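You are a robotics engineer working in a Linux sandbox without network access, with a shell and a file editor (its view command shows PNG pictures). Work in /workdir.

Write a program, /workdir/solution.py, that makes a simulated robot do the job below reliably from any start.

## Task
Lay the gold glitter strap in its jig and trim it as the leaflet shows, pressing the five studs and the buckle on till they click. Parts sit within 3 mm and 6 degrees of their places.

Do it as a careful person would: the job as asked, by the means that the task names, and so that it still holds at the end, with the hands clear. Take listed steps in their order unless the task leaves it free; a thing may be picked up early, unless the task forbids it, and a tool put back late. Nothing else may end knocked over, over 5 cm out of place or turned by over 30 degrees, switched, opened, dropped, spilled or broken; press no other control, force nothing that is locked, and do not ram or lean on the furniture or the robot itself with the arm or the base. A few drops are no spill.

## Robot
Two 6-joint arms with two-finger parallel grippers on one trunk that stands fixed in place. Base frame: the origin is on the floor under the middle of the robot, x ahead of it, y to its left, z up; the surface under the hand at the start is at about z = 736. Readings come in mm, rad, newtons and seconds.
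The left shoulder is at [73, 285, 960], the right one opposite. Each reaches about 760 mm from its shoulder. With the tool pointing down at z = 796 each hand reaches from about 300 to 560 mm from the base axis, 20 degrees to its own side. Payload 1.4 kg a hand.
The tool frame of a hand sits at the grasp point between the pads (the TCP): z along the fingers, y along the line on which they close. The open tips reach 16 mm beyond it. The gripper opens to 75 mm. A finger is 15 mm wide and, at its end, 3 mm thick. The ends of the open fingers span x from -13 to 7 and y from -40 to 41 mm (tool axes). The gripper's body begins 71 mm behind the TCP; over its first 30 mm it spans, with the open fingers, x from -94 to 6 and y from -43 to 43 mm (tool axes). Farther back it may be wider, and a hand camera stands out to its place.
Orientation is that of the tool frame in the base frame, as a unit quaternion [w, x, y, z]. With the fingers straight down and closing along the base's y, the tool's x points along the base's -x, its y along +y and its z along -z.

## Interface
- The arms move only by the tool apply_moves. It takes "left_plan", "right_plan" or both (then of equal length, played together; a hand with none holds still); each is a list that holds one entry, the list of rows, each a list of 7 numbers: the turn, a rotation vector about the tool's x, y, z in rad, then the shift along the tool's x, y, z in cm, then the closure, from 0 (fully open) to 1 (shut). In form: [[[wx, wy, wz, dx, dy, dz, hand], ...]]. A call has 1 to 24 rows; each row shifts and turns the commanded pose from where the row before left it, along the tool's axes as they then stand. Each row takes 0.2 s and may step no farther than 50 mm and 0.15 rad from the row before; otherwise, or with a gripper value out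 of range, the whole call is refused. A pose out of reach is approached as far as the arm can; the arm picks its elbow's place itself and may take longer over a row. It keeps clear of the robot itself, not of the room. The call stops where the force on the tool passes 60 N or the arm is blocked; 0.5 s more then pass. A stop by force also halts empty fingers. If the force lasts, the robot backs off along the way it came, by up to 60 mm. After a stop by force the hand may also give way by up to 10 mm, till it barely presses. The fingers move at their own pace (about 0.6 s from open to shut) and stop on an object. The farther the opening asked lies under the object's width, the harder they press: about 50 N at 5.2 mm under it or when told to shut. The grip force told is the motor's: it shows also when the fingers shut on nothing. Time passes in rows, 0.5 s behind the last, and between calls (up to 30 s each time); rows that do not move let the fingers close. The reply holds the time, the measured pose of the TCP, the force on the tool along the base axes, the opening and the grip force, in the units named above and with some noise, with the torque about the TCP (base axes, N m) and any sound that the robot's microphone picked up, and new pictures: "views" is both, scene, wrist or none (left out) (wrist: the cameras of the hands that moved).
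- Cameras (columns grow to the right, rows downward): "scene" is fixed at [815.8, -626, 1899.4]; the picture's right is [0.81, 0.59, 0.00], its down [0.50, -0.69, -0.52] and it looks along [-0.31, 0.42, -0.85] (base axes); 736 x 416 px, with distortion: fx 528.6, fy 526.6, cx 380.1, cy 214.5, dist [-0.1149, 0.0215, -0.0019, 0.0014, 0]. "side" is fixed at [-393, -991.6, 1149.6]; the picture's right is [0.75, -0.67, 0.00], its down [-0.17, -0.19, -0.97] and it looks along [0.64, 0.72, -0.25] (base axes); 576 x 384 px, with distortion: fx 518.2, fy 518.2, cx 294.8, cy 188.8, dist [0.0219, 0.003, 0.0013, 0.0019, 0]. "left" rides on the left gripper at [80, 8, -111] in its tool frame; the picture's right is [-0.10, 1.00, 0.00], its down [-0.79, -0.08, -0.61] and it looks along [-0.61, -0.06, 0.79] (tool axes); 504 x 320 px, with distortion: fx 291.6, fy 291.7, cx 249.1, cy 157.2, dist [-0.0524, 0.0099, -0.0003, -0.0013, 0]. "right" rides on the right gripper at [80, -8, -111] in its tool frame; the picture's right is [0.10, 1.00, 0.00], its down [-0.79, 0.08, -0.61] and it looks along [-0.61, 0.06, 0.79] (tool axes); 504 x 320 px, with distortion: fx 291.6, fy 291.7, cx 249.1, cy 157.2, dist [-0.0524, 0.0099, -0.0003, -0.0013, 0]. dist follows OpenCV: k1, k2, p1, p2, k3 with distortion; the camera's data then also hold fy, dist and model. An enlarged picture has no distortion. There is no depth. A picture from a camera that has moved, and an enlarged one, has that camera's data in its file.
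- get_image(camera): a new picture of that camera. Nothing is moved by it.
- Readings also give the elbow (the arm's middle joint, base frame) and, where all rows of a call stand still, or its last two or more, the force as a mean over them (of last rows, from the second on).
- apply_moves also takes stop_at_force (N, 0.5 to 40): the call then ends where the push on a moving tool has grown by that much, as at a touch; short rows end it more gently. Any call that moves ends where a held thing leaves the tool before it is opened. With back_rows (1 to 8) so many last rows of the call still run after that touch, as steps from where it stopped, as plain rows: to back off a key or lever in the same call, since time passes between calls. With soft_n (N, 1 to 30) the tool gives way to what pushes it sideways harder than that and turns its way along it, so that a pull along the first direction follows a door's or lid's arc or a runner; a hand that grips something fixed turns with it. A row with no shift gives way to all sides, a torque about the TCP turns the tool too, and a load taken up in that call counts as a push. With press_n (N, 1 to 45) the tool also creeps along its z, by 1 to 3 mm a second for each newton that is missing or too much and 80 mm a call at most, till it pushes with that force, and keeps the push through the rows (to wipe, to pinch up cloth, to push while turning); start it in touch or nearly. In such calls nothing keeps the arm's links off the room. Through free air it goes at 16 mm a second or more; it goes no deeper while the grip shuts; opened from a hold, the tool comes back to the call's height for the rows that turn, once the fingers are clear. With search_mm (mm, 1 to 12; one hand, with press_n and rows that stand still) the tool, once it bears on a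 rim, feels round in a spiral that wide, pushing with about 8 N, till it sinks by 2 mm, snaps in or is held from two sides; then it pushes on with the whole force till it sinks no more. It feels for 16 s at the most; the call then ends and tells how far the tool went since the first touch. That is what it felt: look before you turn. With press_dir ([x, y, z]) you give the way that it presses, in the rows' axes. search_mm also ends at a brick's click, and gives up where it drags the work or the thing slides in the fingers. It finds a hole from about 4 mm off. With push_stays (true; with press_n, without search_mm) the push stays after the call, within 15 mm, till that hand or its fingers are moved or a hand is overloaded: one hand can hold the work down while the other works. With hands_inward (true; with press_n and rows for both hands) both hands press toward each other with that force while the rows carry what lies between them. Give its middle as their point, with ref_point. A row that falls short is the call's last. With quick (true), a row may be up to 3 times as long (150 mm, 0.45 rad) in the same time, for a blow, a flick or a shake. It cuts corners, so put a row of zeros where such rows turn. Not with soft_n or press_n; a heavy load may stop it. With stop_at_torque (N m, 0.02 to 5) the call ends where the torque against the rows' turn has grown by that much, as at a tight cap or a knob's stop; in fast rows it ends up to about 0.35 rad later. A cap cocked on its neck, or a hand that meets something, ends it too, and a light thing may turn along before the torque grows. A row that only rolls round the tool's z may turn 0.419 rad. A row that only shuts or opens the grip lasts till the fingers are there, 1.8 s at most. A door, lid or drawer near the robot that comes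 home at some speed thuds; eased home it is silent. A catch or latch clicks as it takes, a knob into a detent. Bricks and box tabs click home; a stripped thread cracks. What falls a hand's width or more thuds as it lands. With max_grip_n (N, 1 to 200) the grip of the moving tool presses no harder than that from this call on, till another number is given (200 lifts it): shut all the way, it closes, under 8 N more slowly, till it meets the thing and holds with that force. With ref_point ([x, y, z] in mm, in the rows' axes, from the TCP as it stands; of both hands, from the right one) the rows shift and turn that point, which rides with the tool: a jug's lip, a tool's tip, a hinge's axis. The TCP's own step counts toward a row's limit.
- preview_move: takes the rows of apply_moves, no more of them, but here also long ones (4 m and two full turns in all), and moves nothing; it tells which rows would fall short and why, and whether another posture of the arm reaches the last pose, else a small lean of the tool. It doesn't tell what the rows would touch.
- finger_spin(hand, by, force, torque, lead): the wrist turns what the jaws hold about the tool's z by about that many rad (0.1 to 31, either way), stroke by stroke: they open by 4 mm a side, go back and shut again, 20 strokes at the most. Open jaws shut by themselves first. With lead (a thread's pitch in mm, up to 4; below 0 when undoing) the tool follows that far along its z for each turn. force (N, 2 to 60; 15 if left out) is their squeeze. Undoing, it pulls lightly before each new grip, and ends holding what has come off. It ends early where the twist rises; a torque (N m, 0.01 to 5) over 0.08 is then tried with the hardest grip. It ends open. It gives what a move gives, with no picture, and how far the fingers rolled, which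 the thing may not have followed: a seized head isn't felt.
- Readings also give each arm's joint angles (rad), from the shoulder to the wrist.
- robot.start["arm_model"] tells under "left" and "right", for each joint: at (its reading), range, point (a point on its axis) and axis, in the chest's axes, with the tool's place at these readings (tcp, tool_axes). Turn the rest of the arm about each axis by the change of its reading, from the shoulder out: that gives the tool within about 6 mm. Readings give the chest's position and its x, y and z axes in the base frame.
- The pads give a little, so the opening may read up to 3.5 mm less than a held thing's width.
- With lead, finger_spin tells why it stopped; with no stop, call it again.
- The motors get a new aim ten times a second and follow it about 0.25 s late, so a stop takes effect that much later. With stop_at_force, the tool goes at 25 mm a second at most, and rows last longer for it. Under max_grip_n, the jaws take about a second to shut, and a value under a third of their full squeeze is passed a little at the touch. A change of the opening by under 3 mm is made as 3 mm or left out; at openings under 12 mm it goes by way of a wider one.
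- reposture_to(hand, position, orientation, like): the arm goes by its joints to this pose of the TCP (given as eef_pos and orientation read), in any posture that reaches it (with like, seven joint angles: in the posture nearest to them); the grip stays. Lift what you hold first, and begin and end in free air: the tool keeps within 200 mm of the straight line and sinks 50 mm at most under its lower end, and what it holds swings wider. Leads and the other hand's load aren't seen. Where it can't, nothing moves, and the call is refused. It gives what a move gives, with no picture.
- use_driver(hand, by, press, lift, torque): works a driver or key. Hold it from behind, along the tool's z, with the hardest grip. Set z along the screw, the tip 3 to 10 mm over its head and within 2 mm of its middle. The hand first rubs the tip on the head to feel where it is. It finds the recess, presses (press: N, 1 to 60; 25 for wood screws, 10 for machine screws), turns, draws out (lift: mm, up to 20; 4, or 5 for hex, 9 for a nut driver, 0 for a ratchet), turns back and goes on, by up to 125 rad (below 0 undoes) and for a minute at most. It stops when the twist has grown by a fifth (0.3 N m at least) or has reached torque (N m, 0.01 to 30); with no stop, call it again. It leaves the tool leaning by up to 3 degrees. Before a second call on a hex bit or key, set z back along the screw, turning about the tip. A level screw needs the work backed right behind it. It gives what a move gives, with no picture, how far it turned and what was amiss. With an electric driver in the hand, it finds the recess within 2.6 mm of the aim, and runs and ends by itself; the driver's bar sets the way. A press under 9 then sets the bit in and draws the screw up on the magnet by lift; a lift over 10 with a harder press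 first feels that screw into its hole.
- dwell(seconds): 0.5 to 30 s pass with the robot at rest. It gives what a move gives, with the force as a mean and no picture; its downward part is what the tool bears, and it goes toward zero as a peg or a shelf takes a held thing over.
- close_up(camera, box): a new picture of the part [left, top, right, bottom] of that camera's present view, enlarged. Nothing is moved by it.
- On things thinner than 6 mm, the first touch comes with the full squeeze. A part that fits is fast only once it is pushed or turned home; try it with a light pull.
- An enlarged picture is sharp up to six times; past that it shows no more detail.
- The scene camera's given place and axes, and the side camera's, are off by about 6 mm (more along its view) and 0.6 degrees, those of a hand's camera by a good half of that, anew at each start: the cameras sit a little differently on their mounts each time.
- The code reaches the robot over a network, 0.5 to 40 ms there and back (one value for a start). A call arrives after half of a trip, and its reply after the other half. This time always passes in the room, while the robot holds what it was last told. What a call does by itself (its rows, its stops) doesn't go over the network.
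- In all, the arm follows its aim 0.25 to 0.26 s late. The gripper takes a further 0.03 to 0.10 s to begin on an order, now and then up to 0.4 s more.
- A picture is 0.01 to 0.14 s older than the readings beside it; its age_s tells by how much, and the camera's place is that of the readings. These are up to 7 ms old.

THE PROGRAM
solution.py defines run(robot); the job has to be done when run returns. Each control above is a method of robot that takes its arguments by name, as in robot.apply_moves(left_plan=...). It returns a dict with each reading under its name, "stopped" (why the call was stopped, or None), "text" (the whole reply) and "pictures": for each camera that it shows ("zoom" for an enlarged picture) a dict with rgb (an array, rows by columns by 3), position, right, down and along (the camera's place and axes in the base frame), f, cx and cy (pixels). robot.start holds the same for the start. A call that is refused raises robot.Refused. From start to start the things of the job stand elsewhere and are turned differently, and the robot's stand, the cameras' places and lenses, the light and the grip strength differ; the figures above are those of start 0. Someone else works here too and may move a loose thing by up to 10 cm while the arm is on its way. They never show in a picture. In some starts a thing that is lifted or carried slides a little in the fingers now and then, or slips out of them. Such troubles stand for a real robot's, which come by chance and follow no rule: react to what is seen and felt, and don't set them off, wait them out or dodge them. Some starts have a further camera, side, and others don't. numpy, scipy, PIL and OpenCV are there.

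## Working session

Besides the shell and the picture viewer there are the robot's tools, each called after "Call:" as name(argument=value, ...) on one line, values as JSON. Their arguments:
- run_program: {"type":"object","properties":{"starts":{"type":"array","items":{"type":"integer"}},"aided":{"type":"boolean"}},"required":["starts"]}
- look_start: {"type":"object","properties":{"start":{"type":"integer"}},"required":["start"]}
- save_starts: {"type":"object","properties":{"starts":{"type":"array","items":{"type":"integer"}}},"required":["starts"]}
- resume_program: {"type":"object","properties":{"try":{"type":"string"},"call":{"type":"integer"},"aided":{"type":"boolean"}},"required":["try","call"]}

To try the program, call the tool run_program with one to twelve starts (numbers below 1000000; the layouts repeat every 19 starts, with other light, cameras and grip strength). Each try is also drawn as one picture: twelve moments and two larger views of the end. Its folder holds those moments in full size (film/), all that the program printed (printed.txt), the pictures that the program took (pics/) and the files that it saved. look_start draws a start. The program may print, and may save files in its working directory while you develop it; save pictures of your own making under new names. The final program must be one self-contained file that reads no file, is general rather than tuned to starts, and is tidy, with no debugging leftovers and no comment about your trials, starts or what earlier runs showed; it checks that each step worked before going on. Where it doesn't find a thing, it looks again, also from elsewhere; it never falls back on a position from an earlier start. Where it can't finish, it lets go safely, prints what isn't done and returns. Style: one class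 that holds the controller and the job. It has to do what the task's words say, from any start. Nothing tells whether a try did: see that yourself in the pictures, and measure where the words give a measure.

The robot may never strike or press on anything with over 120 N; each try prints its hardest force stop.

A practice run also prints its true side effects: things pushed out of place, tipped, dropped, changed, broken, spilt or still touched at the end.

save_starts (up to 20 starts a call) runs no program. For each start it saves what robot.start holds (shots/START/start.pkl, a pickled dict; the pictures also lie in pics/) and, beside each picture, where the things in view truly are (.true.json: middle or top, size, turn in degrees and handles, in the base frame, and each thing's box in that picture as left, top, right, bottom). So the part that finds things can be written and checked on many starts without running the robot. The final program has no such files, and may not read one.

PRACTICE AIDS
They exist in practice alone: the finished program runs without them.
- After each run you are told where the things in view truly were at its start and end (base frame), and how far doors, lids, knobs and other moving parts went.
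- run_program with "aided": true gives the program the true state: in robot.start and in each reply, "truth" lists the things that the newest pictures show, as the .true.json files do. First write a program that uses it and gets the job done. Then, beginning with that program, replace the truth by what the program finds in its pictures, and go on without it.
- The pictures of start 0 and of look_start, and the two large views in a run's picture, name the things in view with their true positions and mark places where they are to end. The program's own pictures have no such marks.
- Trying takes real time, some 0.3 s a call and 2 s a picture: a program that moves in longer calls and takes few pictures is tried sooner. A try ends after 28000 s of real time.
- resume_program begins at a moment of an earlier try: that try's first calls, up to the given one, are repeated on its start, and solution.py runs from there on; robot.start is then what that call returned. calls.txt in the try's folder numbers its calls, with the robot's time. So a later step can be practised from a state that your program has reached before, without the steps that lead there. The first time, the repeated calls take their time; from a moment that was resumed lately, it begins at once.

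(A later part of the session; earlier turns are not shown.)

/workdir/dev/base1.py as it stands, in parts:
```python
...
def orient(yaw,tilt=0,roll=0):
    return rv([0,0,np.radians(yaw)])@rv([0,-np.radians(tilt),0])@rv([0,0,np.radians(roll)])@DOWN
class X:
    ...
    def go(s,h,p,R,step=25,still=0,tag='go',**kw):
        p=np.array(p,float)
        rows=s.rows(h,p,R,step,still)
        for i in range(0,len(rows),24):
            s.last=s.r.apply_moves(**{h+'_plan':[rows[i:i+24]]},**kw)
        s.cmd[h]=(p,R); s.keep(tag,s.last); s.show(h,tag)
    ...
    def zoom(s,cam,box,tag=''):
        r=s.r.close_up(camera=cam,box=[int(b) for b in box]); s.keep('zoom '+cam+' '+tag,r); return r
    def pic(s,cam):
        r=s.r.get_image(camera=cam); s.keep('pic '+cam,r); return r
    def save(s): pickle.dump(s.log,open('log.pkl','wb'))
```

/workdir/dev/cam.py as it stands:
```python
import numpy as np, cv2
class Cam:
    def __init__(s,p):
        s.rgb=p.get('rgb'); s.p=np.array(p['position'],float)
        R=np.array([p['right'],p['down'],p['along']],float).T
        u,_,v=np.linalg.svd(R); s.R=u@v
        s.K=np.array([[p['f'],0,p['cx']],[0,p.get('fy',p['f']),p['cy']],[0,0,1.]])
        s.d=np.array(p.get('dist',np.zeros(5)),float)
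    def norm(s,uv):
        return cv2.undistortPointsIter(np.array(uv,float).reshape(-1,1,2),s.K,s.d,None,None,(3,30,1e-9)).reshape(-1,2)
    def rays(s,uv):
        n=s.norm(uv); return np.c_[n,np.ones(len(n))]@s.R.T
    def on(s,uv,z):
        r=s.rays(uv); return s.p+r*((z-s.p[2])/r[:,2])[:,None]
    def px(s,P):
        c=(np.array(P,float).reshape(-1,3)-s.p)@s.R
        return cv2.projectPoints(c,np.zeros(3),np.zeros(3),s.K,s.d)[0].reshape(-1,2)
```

```bash
cd /workdir; cat runs/004_start6/printed.txt | grep -v '^left_\|^right_\|^chest' | cut -c1-200 | head -56; ls -la runs/004_start6; cat runs/004_start6/calls.txt | head -12
```

```text
/workdir/runs/004_start6 ['.link', 'solution.py', 'printed.txt', 'pics'] 2 ['Refused', 'start']
go right 2.3 cmd [ 430. -130.  900.] err [0.5 0.4 2.1] [ 0.15 -0.45 -0.24] F [-6.5, -3.0, -1.5] q [0.407, 0.731, 0.0, 1.134, 1.267, 1.571, 0.234] None
go right 4.0 cmd [ 450. -100.  830.] err [-0.4 -1.1  5. ] [ 0.05 -0.22 -0.4 ] F [2.1, 0.6, 0.3] q [0.468, 0.932, 0.0, 1.045, 1.159, 1.571, 0.038] None
go right 5.6 cmd [ 450. -100.  830.] err [-1.1 -2.1 -5.8] [-0.59  0.71 -0.58] F [6.7, 3.0, -0.3] q [0.529, 0.918, 0.0, 1.117, 1.121, 1.573, -0.595] None
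go right 8.6 cmd [ 450. -100.  830.] err [-1.9  0.8 -6.1] [-0.21  0.63  0.76] F [5.9, 2.9, -0.7] q [0.403, 0.885, 0.0, 1.178, 1.089, 1.569, 0.827] None
go right 10.7 cmd [ 450. -100.  830.] err [-0.7 -2.9 -4.6] [-0.29  0.73 -0.44] F [4.1, 1.9, -1.0] q [0.471, 0.55, 0.0, 1.77, 0.401, 1.588, 0.04] None
go right 12.3 cmd [ 400. -160.  850.] err [ 0.9 -0.4  4.3] [ 0.22 -0.37 -0.1 ] F [-5.7, -1.7, 0.2] q [0.398, 0.885, 0.0, 1.131, 1.381, 1.58, -0.037] None
go right 14.1 cmd [ 520. -160.  810.] err [-1.9  0.  -7.9] [-0.6   1.09  0.8 ] F [0.2, 0.1, -2.1] q [0.298, 0.808, 0.0, 1.405, 0.6, 1.583, 0.021] None
go right 16.6 cmd [ 380. -330.  830.] err [ 1.8  2.8 -2.5] [ 0.23  0.   -0.11] F [4.9, -0.1, -0.8] q [-0.077, 0.503, 0.0, 1.82, 0.819, 1.567, -0.075] None
go right 19.6 cmd [ 380. -330.  880.] err [ 1.8 -0.6 -0.8] [ 0.    0.   -0.49] F [2.4, -0.3, -1.1] q [0.042, 0.265, 0.0, 1.934, 0.942, 1.571, -1.52] None
go right 22.6 cmd [ 300. -400.  900.] err [ 3.2  0.3 -0.5] [-0.11  0.23  0.69] F [2.1, -0.1, -0.6] q [-0.332, 0.175, 0.0, 1.96, 1.012, 1.574, -0.344] None
taken dict_keys(['stopped', 'text', 'taken', 'truth', 'pictures'])
go right 23.4 cmd [ 301. -400.  900.] err [ 2.3  0.3 -0.7] [-0.11  0.23  0.69] F [1.8, -0.5, 0.5] q [-0.332, 0.176, 0.0, 1.96, 1.011, 1.574, -0.344] None
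go right 24.2 cmd [ 302. -400.  900.] err [ 1.   0.9 -0.4] [0.   0.46 0.57] F [0.8, 0.3, -0.7] q [-0.33, 0.176, 0.0, 1.96, 1.014, 1.574, -0.34] None
go right 24.9 cmd [ 303. -400.  900.] err [-0.1  0.7 -0.5] [0.   0.46 0.57] F [-1.3, -0.6, -0.3] q [-0.33, 0.176, 0.0, 1.96, 1.014, 1.574, -0.34] None
go right 25.6 cmd [ 304. -400.  900.] err [-1.   0.7 -0.5] [0.   0.46 0.57] F [-0.3, 0.4, -0.5] q [-0.33, 0.176, 0.0, 1.96, 1.014, 1.574, -0.34] None
go right 26.4 cmd [ 305. -400.  900.] err [-1.4  0.5  0.2] [-0.11  0.34  0.57] F [-2.1, 0.9, -0.9] q [-0.33, 0.176, 0.0, 1.957, 1.014, 1.574, -0.34] None
go right 27.1 cmd [ 306. -400.  900.] err [-1.   0.3  1.1] [-0.11  0.23  0.57] F [-1.9, -0.2, -0.5] q [-0.328, 0.176, 0.0, 1.951, 1.016, 1.574, -0.34] None
go right 28.0 cmd [ 307. -400.  900.] err [-0.1  0.8  2.3] [-0.23  0.    0.57] F [0.0, -0.3, -0.7] q [-0.326, 0.178, 0.0, 1.943, 1.019, 1.574, -0.335] None
go right 28.7 cmd [ 308. -400.  900.] err [-0.8  0.7  2.1] [-0.23  0.    0.46] F [-3.7, 1.3, 0.0] q [-0.326, 0.18, 0.0, 1.943, 1.018, 1.574, -0.333] None
go right 29.4 cmd [ 308. -399.  900.] err [-0.9  0.2  1.8] [-0.23  0.    0.23] F [-2.4, 0.4, -0.1] q [-0.325, 0.18, 0.0, 1.943, 1.018, 1.574, -0.33] None
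go right 30.2 cmd [ 308. -398.  900.] err [-0.9 -0.5  2.1] [-0.23  0.    0.23] F [-1.1, -0.2, 0.3] q [-0.325, 0.18, 0.0, 1.944, 1.018, 1.574, -0.326] None
go right 30.9 cmd [ 308. -397.  900.] err [-0.8 -1.1  2.1] [-0.23  0.11  0.23] F [-0.2, 0.0, -0.2] q [-0.323, 0.18, 0.0, 1.944, 1.018, 1.574, -0.326] None
go right 31.7 cmd [ 308. -396.  900.] err [-0.3 -1.2  1.8] [-0.23 -0.11  0.11] F [-0.3, -0.2, 0.6] q [-0.319, 0.18, 0.0, 1.944, 1.016, 1.574, -0.323] None
go right 32.4 cmd [ 308. -395.  900.] err [-0.3 -2.2  1.8] [-0.23  0.    0.11] F [0.0, 0.0, 0.9] q [-0.319, 0.18, 0.0, 1.944, 1.016, 1.574, -0.323] None
go right 33.1 cmd [ 308. -394.  900.] err [ 0.1 -2.   2.1] [-0.23 -0.11  0.11] F [0.0, -0.6, 0.2] q [-0.316, 0.18, 0.0, 1.944, 1.016, 1.574, -0.318] None
go right 33.9 cmd [ 308. -393.  900.] err [-0.8 -1.3  1. ] [-0.11  0.23  0.11] F [-0.7, -0.9, -1.3] q [-0.311, 0.18, 0.0, 1.948, 1.018, 1.573, -0.314] None
go right 34.6 cmd [ 308. -392.  900.] err [-0.4 -1.5  1.2] [-0.11  0.23  0.23] F [1.4, -0.5, 0.0] q [-0.309, 0.18, 0.0, 1.948, 1.016, 1.573, -0.311] None
go right 35.4 cmd [ 308. -392.  901.] err [-0.5 -1.1  0.2] [-0.11  0.23  0.23] F [-2.5, 0.6, -0.5] q [-0.307, 0.18, 0.0, 1.948, 1.018, 1.573, -0.311] None
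go right 36.1 cmd [ 308. -392.  902.] err [-0.8 -0.6 -0.8] [0.   0.34 0.23] F [-1.1, -0.9, -0.8] q [-0.305, 0.18, 0.0, 1.948, 1.019, 1.573, -0.309] None
go right 36.8 cmd [ 308. -392.  903.] err [-1.5  0.3 -1.4] [0.   0.46 0.23] F [-0.8, -0.3, -1.7] q [-0.304, 0.178, 0.0, 1.948, 1.023, 1.573, -0.307] None
go right 37.6 cmd [ 308. -392.  904.] err [-1.6  0.1 -2.4] [0.   0.46 0.23] F [-0.2, -1.2, -0.9] q [-0.305, 0.178, 0.0, 1.948, 1.023, 1.573, -0.307] None
go right 38.3 cmd [ 308. -392.  905.] err [-2.7  0.5 -3.3] [0.11 0.69 0.23] F [-1.3, -0.1, -1.0] q [-0.304, 0.178, 0.0, 1.948, 1.028, 1.573, -0.307] None
go right 39.0 cmd [ 308. -392.  906.] err [-2.9  0.4 -3. ] [0.11 0.92 0.23] F [-0.8, 0.3, -2.1] q [-0.305, 0.178, 0.0, 1.944, 1.033, 1.573, -0.307] None
go right 39.8 cmd [ 308. -392.  907.] err [-2.5  0.5 -3.4] [0.11 0.8  0.23] F [0.3, -0.5, -1.8] q [-0.304, 0.178, 0.0, 1.941, 1.037, 1.573, -0.307] None
go right 40.5 cmd [ 308. -392.  908.] err [-2.7  0.2 -3.9] [0.11 0.92 0.11] F [-0.5, 0.0, -1.2] q [-0.305, 0.178, 0.0, 1.939, 1.038, 1.573, -0.307] None
go right 41.3 cmd [ 308. -394.  908.] err [-2.5  1.6 -3.3] [0.11 0.8  0.11] F [1.3, -0.2, -0.2] q [-0.307, 0.178, 0.0, 1.937, 1.04, 1.573, -0.309] None
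go right 42.0 cmd [ 308. -396.  908.] err [-1.4  2.1 -2.4] [0.   0.57 0.  ] F [-0.5, 0.7, -2.2] q [-0.311, 0.178, 0.0, 1.932, 1.04, 1.574, -0.311] None
go right 42.8 cmd [ 308. -398.  908.] err [-1.5  1.4 -2. ] [ 0.    0.46 -0.11] F [-0.7, 0.1, -2.0] q [-0.319, 0.178, 0.0, 1.93, 1.042, 1.574, -0.318] None
go right 43.5 cmd [ 308. -400.  908.] err [-1.9  2.3 -1.7] [ 0.    0.57 -0.11] F [-0.5, 0.3, -1.7] q [-0.323, 0.178, 0.0, 1.929, 1.042, 1.574, -0.321] None
go right 44.2 cmd [ 308. -402.  908.] err [-2.   3.7 -1.7] [ 0.    0.57 -0.11] F [-1.1, 1.2, -0.8] q [-0.326, 0.178, 0.0, 1.929, 1.042, 1.574, -0.325] None
go right 45.0 cmd [ 308. -404.  908.] err [-1.5  2.5 -0.9] [-0.11  0.23 -0.11] F [-0.7, 0.3, -0.7] q [-0.335, 0.178, 0.0, 1.923, 1.042, 1.574, -0.333] None
go right 45.7 cmd [ 308. -406.  908.] err [-1.9  2.4 -0.2] [-0.11  0.23  0.  ] F [-1.8, 0.6, -0.8] q [-0.342, 0.178, 0.0, 1.922, 1.044, 1.574, -0.342] None
go right 46.4 cmd [ 308. -408.  908.] err [-1.7  1.8  0.4] [-0.23  0.11 -0.11] F [-0.7, 1.3, -1.4] q [-0.349, 0.18, 0.0, 1.918, 1.044, 1.574, -0.347] None
dwell right 50.0 cmd [ 308. -408.  908.] err [-1.4  1.8  0.8] [-0.23  0.   -0.11] F [-0.6, 0.7, -0.5] q [-0.349, 0.18, 0.0, 1.916, 1.045, 1.574, -0.347] None
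go left 52.1 cmd [430. 130. 900.] err [-2.8  1.   3.6] [-0.19 -0.9   0.24] F [-2.6, 0.9, -0.9] q [0.407, 0.707, 0.0, 1.169, 1.251, 1.576, 0.237] None
go left 54.0 cmd [450.   0. 830.] err [ 2.9 -0.2  3. ] [-0.33 -0.23  0.41] F [-3.0, 2.4, 0.4] q [0.651, 1.007, 0.0, 0.899, 1.054, 1.576, 0.047] None
go left 55.6 cmd [450.   0. 830.] err [-1.3  0.  -5.5] [ 0.61  0.25 -0.48] F [5.2, -4.9, -0.3] q [0.602, 0.962, 0.0, 1.025, 0.991, 1.573, 0.681] None
go left 58.6 cmd [450.   0. 830.] err [-0.9  1.4 -6.2] [0.33 0.85 0.67] F [1.2, -0.9, -0.9] q [0.721, 0.956, 0.0, 1.04, 0.988, 1.587, -0.752] None
go left 60.6 cmd [450.   0. 830.] err [-2.8 -1.5 -5.5] [ 0.44  0.53 -0.62] F [5.2, -4.3, -1.6] q [0.665, 0.674, 0.0, 1.59, 0.365, 1.592, 0.038] None
go left 63.1 cmd [540. 200. 830.] err [ 1.7 -4.   4.6] [ 0.03 -0.71 -0.41] F [-7.5, 2.1, 0.3] q [0.213, 0.876, 0.0, 1.138, 0.853, 1.581, 0.03] None
go left 65.7 cmd [540. 200. 830.] err [-0.4 -0.8 -5.6] [ 0.36  0.81 -0.41] F [4.7, -0.4, -1.4] q [0.117, 0.771, 0.0, 1.403, 0.721, 1.559, 1.33] None
go left 71.0 cmd [540. 200. 830.] err [-1.5  1.6 -5.1] [0.15 0.6  0.3 ] F [6.0, -1.7, -0.8] q [0.304, 0.724, 0.0, 1.503, 0.668, 1.604, -1.614] None
go left 73.9 cmd [350.  20. 800.] err [0.3 1.8 2.4] [ 0.04 -0.51 -0.18] F [-3.3, 2.7, -0.2] q [0.77, 0.815, 0.0, 1.393, 0.927, 1.578, -0.019] None
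{'stopped': None, 'text': "left hand would fall short: row 1 (row 1: the arm can't take that pose from this posture; short by 216.0 mm and 0.0 rad; no clear posture reaches the last pose from here)", 
total 22108
drwxr-xr-x 4 agent agent     4096 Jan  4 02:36 .
drwxr-xr-x 4 agent agent     4096 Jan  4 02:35 ..
-rw-r--r-- 1 agent agent     1881 Jan  1  1970 calls.txt
drwxr-xr-x 2 agent agent     4096 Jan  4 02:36 film
-rw-r--r-- 1 agent agent  1402657 Jan  1  1970 film.png
-rw-r--r-- 1 agent agent 21190818 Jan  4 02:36 log.pkl
drwxr-xr-x 2 agent agent     4096 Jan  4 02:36 pics
-rw-r--r-- 1 agent agent     9968 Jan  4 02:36 printed.txt
-rw-r--r-- 1 agent agent     5390 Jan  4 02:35 solution.py
1 2.3 s apply_moves
2 2.4 s get_image
3 2.4 s close_up
4 4.0 s apply_moves
5 4.0 s get_image
6 4.1 s close_up
7 5.6 s apply_moves
8 5.6 s get_image
9 5.7 s close_up
10 8.6 s apply_moves
11 8.7 s get_image
12 8.7 s close_up
```

```bash
cd /workdir; cat > dev/sheet.py <<'E'
import numpy as np, cv2
from PIL import Image
def sheet(ims,n=3,out='/workdir/dev/a.png',labels=None,scale=1):
    H=max(i.shape[0] for i in ims);W=max(i.shape[1] for i in ims)
    o=[]
    for k,i in enumerate(ims):
        if i.ndim==2: i=np.dstack([i]*3)
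        c=np.zeros((H,W,3),np.uint8); c[:i.shape[0],:i.shape[1]]=np.clip(i,0,255)
        if scale!=1: c=cv2.resize(c,None,fx=scale,fy=scale,interpolation=cv2.INTER_AREA if scale<1 else cv2.INTER_CUBIC)
        t=str(labels[k] if labels else k)
        cv2.putText(c,t,(3,14),0,0.5,(0,0,0),3);cv2.putText(c,t,(3,14),0,0.5,(255,255,0),1); o.append(c)
    while len(o)%n: o.append(o[0]*0)
    Image.fromarray(np.vstack([np.hstack(o[i:i+n]) for i in range(0,len(o),n)])).save(out)
E
cat > dev/t3.py <<'E'
import pickle,sys; sys.path.insert(0,'dev')
from sheet import *
L=pickle.load(open('runs/004_start6/log.pkl','rb'))
Z=[r['pictures']['zoom'] for t,r,c,l in L if t.startswith('zoom')]
print({k:v for k,v in Z[0].items() if k!='rgb'},Z[0]['rgb'].shape)
print([r['truth'] for t,r,c,l in L if t.startswith('zoom')][1])
print([r['truth'] for t,r,c,l in L if t.startswith('pic')][1])
idx=[0,1,2,4,5,6,7,11,14,15,16,18]
sheet([Z[i]['rgb'] for i in idx],labels=idx)
E
python3 dev/t3.py
```

```text
{'position': array([ 351.8, -152.5, 1012. ]), 'right': array([-0.2656,  0.9641,  0.0012]), 'down': array([0.757 , 0.2078, 0.6195]), 'along': array([ 0.5971,  0.1654, -0.785 ]), 'f': 276.1, 'cx': 247.8, 'cy': 156.4, 'age_s': 0.041} (319, 504, 3)
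[{'name': 'glitter strap', 'centre': [568.0, 204.0, 753.0], 'size': [230.0, 40.0, 28.0], 'yaw': 71.0, 'tilt': 1, 'foot_top_z': [737.0, 769.0]}, {'name': 'large petal ring', 'centre': [581.0, -10.0, 741.0], 'size': [46.0, 42.0, 8.0], 'yaw': -144.0, 'tilt': 0, 'foot_top_z': [737.0, 745.0]}, {'name': 'small petal ring', 'centre': [349.0, -292.0, 741.0], 'size': [32.0, 29.0, 8.0], 'yaw': -11.0, 'tilt': 0, 'foot_top_z': [737.0, 745.0]}, {'name': 'yellow bead stud', 'centre': [482.0, -359.0, 743.0], 'size': [15.0, 15.0, 13.0], 'yaw': -4.0, 'tilt': 0, 'foot_top_z': [737.0, 750.0]}, {'name': 'teal jewel stud', 'centre': [540.0, -129.0, 743.0], 'size': [15.0, 15.0, 13.0], 'yaw': -122.0, 'tilt': 0, 'foot_top_z': [737.0, 750.0]}, {'name': 'teal jewel stud', 'centre': [353.0, 25.0, 743.0], 'size': [15.0, 15.0, 13.0], 'yaw': -81.0, 'tilt': 0, 'foot_top_z': [737.0, 750.0]}, {'name': 'red jewel stud', 'centre': [313.0, -367.0, 743.0], 'size': [15.0, 15.0, 13.0], 'yaw': -27.0, 'tilt': 0, 'foot_top_z': [737.0, 750.0]}, {'name': 'red jewel stud', 'centre': [550.0, -258.0, 743.0], 'size': [15.0, 15.0, 13.0], 'yaw': -102.0, 'tilt': 0, 'foot_top_z': [737.0, 750.0]}, {'name': 'trim buckle', 'centre': [556.0, -199.0, 741.0], 'size': [34.0, 46.0, 8.0], 'yaw': -165.0, 'tilt': 0, 'foot_top_z': [737.0, 745.0]}, {'name': 'strap leaflet', 'centre': [708.0, -194.0, 869.0], 'size': [418.0, 192.0, 264.0], 'yaw': -101.0, 'tilt': 0, 'foot_top_z': [737.0, 1001.0]}]
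[{'name': 'glitter strap', 'centre': [568.0, 204.0, 753.0], 'size': [230.0, 40.0, 28.0], 'yaw': 71.0, 'tilt': 1, 'foot_top_z': [737.0, 769.0]}, {'name': 'large petal ring', 'centre': [581.0, -10.0, 741.0], 'size': [46.0, 42.0, 8.0], 'yaw': -144.0, 'tilt': 0, 'foot_top_z': [737.0, 745.0]}, {'name': 'small petal ring', 'centre': [349.0, -292.0, 741.0], 'size': [32.0, 29.0, 8.0], 'yaw': -11.0, 'tilt': 0, 'foot_top_z': [737.0, 745.0]}, {'name': 'yellow bead stud', 'centre': [482.0, -359.0, 743.0], 'size': [15.0, 15.0, 13.0], 'yaw': -4.0, 'tilt': 0, 'foot_top_z': [737.0, 750.0]}, {'name': 'teal jewel stud', 'centre': [540.0, -129.0, 743.0], 'size': [15.0, 15.0, 13.0], 'yaw': -122.0, 'tilt': 0, 'foot_top_z': [737.0, 750.0]}, {'name': 'teal jewel stud', 'centre': [353.0, 25.0, 743.0], 'size': [15.0, 15.0, 13.0], 'yaw': -81.0, 'tilt': 0, 'foot_top_z': [737.0, 750.0]}, {'name': 'red jewel stud', 'centre': [313.0, -367.0, 743.0], 'size': [15.0, 15.0, 13.0], 'yaw': -27.0, 'tilt': 0, 'foot_top_z': [737.0, 750.0]}, {'name': 'red jewel stud', 'centre': [550.0, -258.0, 743.0], 'size': [15.0, 15.0, 13.0], 'yaw': -102.0, 'tilt': 0, 'foot_top_z': [737.0, 750.0]}, {'name': 'trim buckle', 'centre': [556.0, -199.0, 741.0], 'size': [34.0, 46.0, 8.0], 'yaw': -165.0, 'tilt': 0, 'foot_top_z': [737.0, 745.0]}, {'name': 'strap leaflet', 'centre': [708.0, -194.0, 869.0], 'size': [418.0, 192.0, 264.0], 'yaw': -101.0, 'tilt': 0, 'foot_top_z': [737.0, 1001.0]}]
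```

View /workdir/dev/a.png

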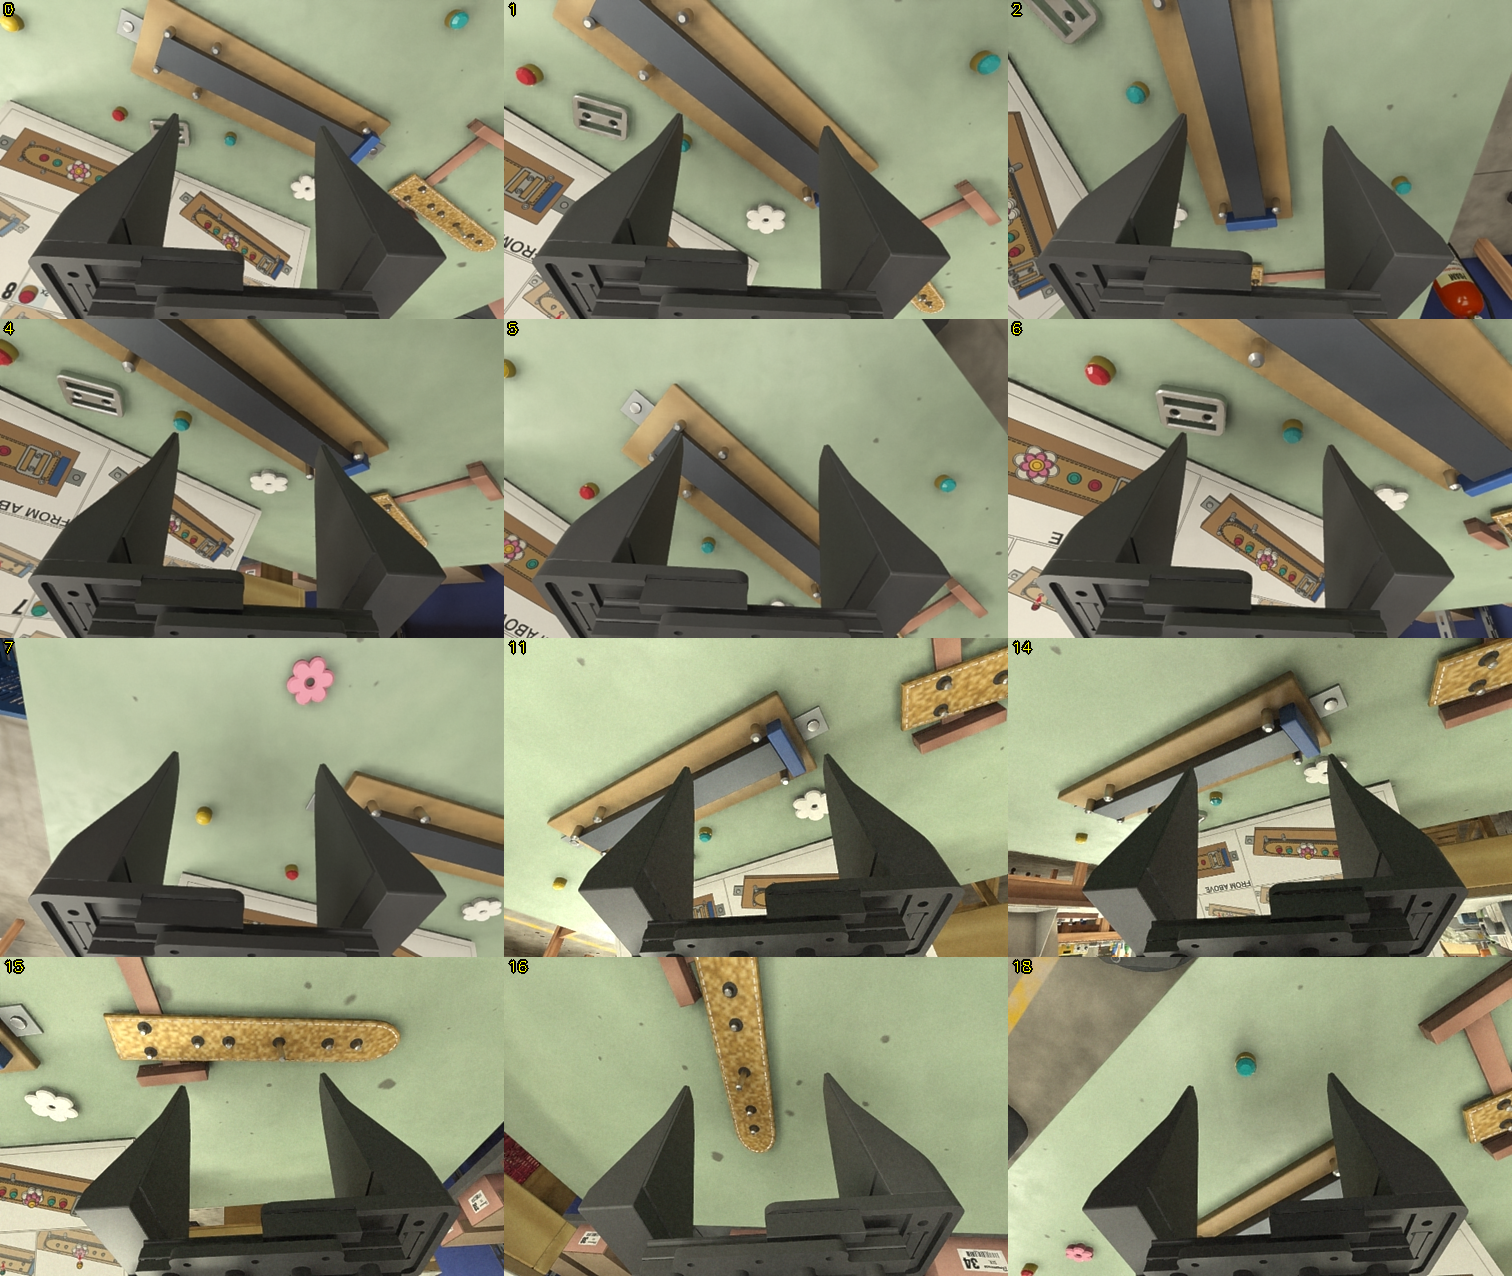

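```bash
cd /workdir; cat > dev/e2.py <<'E'
def run(robot):
    x=X(robot)
    def zc(cam,u,v,k,tag=''):
        W,H={'scene':(736,416),'side':(576,384)}.get(cam,(504,320))
        w,h=W/k,H/k; u=np.clip(u,w/2,W-w/2); v=np.clip(v,h/2,H-h/2)
        x.zoom(cam,[u-w/2,v-h/2,u+w/2,v+h/2],tag)
    def zp(cam,P,k,tag=''):
        u,v=Cam(robot.start['pictures'][cam]).px(P)[0]; zc(cam,u,v,k,tag)
    try:
        zp('side',[568,204,745],5,'strap'); zp('side',[480,0,745],6,'jig'); zp('side',[353,25,745],6,'stud')
        h='right'
        x.go(h,[430,-130,900],orient(10))
        x.go(h,[520,-160,810],orient(15,20))
        zc(h,182,85,5,'buckle'); zc(h,85,48,6,'red'); zc(h,288,112,6,'teal'); zc(h,250,35,6,'pin')
        x.go(h,[570,-260,830],orient(-11,15)); x.pic(h); zc(h,250,120,2,'leaf')
        x.go(h,[380,-330,830],orient(0)); zc(h,313,37,6,'pink');zc(h,203,178,6,'yellow')
        zc(h,175,120,6,'tipL'); zc(h,330,130,6,'tipR')
        h='left'
        x.go(h,[430,130,900],orient(-10))
        x.go(h,[540,200,830],orient(-10,15))
        zc(h,140,75,5,'strap1'); zc(h,280,85,5,'strap2'); zc(h,370,80,5,'strap3'); zc(h,50,150,6,'white')
        x.go(h,[400,350,900],orient(0))
        zp('side',[420,350,970],2,'hand');zp('side',[400,350,900],6,'tips')
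        x.go(h,[400,350,900],orient(0,0,90))
        zp('side',[400,350,970],2,'hand');zp('side',[400,350,900],6,'tips')
        x.g[h]=1; x.go(h,[400,350,900],orient(0,0,90),still=3)
        zp('side',[400,350,900],6,'tips shut'); x.pic(h); zc(h,250,120,6,'shut')
        x.g[h]=.8; x.go(h,[400,350,900],orient(0,0,90),still=3)
        zc(h,250,120,6,'15'); print(x.last['text'])
    finally: x.save()
E
cat dev/kin.py dev/cam.py dev/base1.py dev/e2.py > solution.py
cat > dev/util.py <<'E'
import glob,pickle,sys,numpy as np,cv2
from sheet import *
np.set_printoptions(precision=2,suppress=True,linewidth=160)
def lastrun(k=-1): return sorted(glob.glob('/workdir/runs/*'),key=lambda p:int(p.split('/')[-1].split('_')[0]))[k]
E
cat > dev/t3.py <<'E'
from util import *
print(lastrun())
L=pickle.load(open(lastrun()+'/log.pkl','rb'))
Z=[(t,list(r['pictures'].values())[0]) for t,r,c,l in L if t[:3] in('zoo','pic')]
sheet([z['rgb'] for t,z in Z[:12]],labels=[t for t,z in Z[:12]])
sheet([z['rgb'] for t,z in Z[12:]],labels=[t for t,z in Z[12:]],out='dev/b.png')
E
```

```text
(no output)
```

Call:
run_program(starts=[6], aided=true)

```text
start 6: the program ran to its end; ended at 22 s after 35 calls; force stops 0; side effects: none; picture: runs/005_start6/film.png
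truly, at the start (base frame, mm): glitter strap middle [568.0, 204.0, 753.0], turned 71.0 degrees; large petal ring middle [581.0, -10.0, 741.0], turned -144.0 degrees; small petal ring middle [349.0, -292.0, 741.0], turned -11.0 degrees; yellow bead stud middle [482.0, -359.0, 743.0], turned -4.0 degrees; teal jewel stud middle [540.0, -129.0, 743.0], turned -122.0 degrees; teal jewel stud middle [353.0, 25.0, 743.0], turned -81.0 degrees; red jewel stud middle [313.0, -367.0, 743.0], turned -27.0 degrees; red jewel stud middle [550.0, -258.0, 743.0], turned -102.0 degrees; trim buckle middle [556.0, -199.0, 741.0], turned -165.0 degrees; strap leaflet middle [708.0, -194.0, 869.0], turned -101.0 degrees
truly, at the end (base frame, mm): glitter strap middle [568.0, 204.0, 753.0], turned 71.0 degrees; large petal ring middle [581.0, -10.0, 741.0], turned -144.0 degrees; small petal ring middle [349.0, -292.0, 741.0], turned -11.0 degrees; yellow bead stud middle [482.0, -359.0, 743.0], turned -4.0 degrees; teal jewel stud middle [540.0, -129.0, 743.0], turned -122.0 degrees; teal jewel stud middle [353.0, 25.0, 743.0], turned -81.0 degrees; red jewel stud middle [313.0, -367.0, 743.0], turned -27.0 degrees; red jewel stud middle [550.0, -258.0, 743.0], turned -102.0 degrees; trim buckle middle [556.0, -199.0, 741.0], turned -165.0 degrees; strap leaflet middle [708.0, -194.0, 869.0], turned -101.0 degrees
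go right 2.5 cmd [ 430. -130.  900.] err [0.2 0.1 2.2] [ 0.5  -0.42 -0.02] F [-5.6, -2.3, -1.4] q [0.403, 0.73, 0.0, 1.138, 1.264, 1.566, 0.229] None
go right 4.2 cmd [ 520. -160.  810.] err [1.5 0.4 8.4] [ 0.15 -0.43 -0.28] F [-4.7, -0.7, 1.4] q [0.297, 0.771, 0.0, 1.407, 0.606, 1.585, 0.038] None
go right 5.9 cmd [ 570. -260.  830.] err [0.7 0.6 2.1] [ 0.16 -0.48  0.61] F [-8.2, -0.7, -0.2] q [0.079, 0.99, 0.0, 0.939, 0.953, 1.635, 0.253] None
go right 8.3 cmd [ 380. -330.  830.] err [-0.3 -0.1 -3.2] [-0.23  0.46 -0.23] F [4.5, 0.4, -2.0] q [-0.08, 0.504, 0.0, 1.822, 0.824, 1.576, -0.077] None
go left 10.7 cmd [430. 130. 900.] err [-1.8 -1.2  4.8] [ 0.06 -0.58  0.24] F [-5.9, 2.0, -0.9] q [0.41, 0.723, 0.0, 1.138, 1.271, 1.574, 0.241] None
go left 12.4 cmd [540. 200. 830.] err [-0.8 -2.7  5.8] [ 0.13 -0.12  0.18] F [0.1, 0.2, 0.6] q [0.211, 0.874, 0.0, 1.134, 0.867, 1.585, 0.04] None
go left 14.9 cmd [400. 350. 900.] err [ 3.  -3.1 -3.8] [0.   0.23 0.23] F [5.2, 0.5, 0.0] q [-0.12, 0.494, 0.0, 1.541, 1.112, 1.571, -0.117] None
go left 18.0 cmd [400. 350. 900.] err [-0.1 -0.3 -1.5] [ 0.16  0.32 -0.49] F [3.7, 0.8, 0.5] q [-0.267, 0.353, 0.0, 1.733, 1.059, 1.574, 1.295] None
go left 19.8 cmd [400. 350. 900.] err [-0.7  0.1 -1.7] [ 0.08  0.08 -0.32] F [1.6, -0.1, 0.7] q [-0.269, 0.349, 0.0, 1.74, 1.054, 1.574, 1.295] None
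go left 21.4 cmd [400. 350. 900.] err [-2.1 -0.3 -1.9] [ 0.16  0.49 -0.32] F [-1.8, -0.2, -1.3] q [-0.269, 0.349, 0.0, 1.74, 1.061, 1.574, 1.297] None
time_s: 21.4
left_eef_pos: [397.9, 349.7, 898.1]
left_orientation: [-0.002, -0.705, 0.709, 0.004]
left_ft_force: [-1.8, -0.2, -1.3]
left_mean force: [-0.99, -0.54, -0.74]
left_wrist_torque: [-0.03, -0.04, 0.02]
left_finger_gap: 15.0
left_grasp_force: 0.0
left_joint angles: [-0.269, 0.349, 0.0, 1.74, 1.061, 1.574, 1.297]
left_elbow: [167.0, 329.1, 1208.0]
right_eef_pos: [379.4, -330.0, 826.7]
right_orientation: [-0.005, 0.002, 1.0, -0.002]
right_ft_force: [2.6, 0.6, -0.8]
right_mean force: [2.72, 0.46, -0.72]
right_wrist_torque: [-0.02, 0.04, -0.05]
right_finger_gap: 75.0
right_grasp_force: 0.0
right_joint angles: [-0.08, 0.504, 0.0, 1.822, 0.826, 1.576, -0.077]
right_elbow: [206.9, -312.0, 1190.9]
left joints allow a turn about the tool's z of: [3.491, -0.698]
chest position: [0.0, -0.1, 959.9]
chest axes: [[1.0, 0.0, 0.0], [0.0, 1.0, 0.0], [0.0, 0.0, 1.0]]
```

```bash
cd /workdir; python3 dev/t3.py
```

```text
/workdir/runs/005_start6
```

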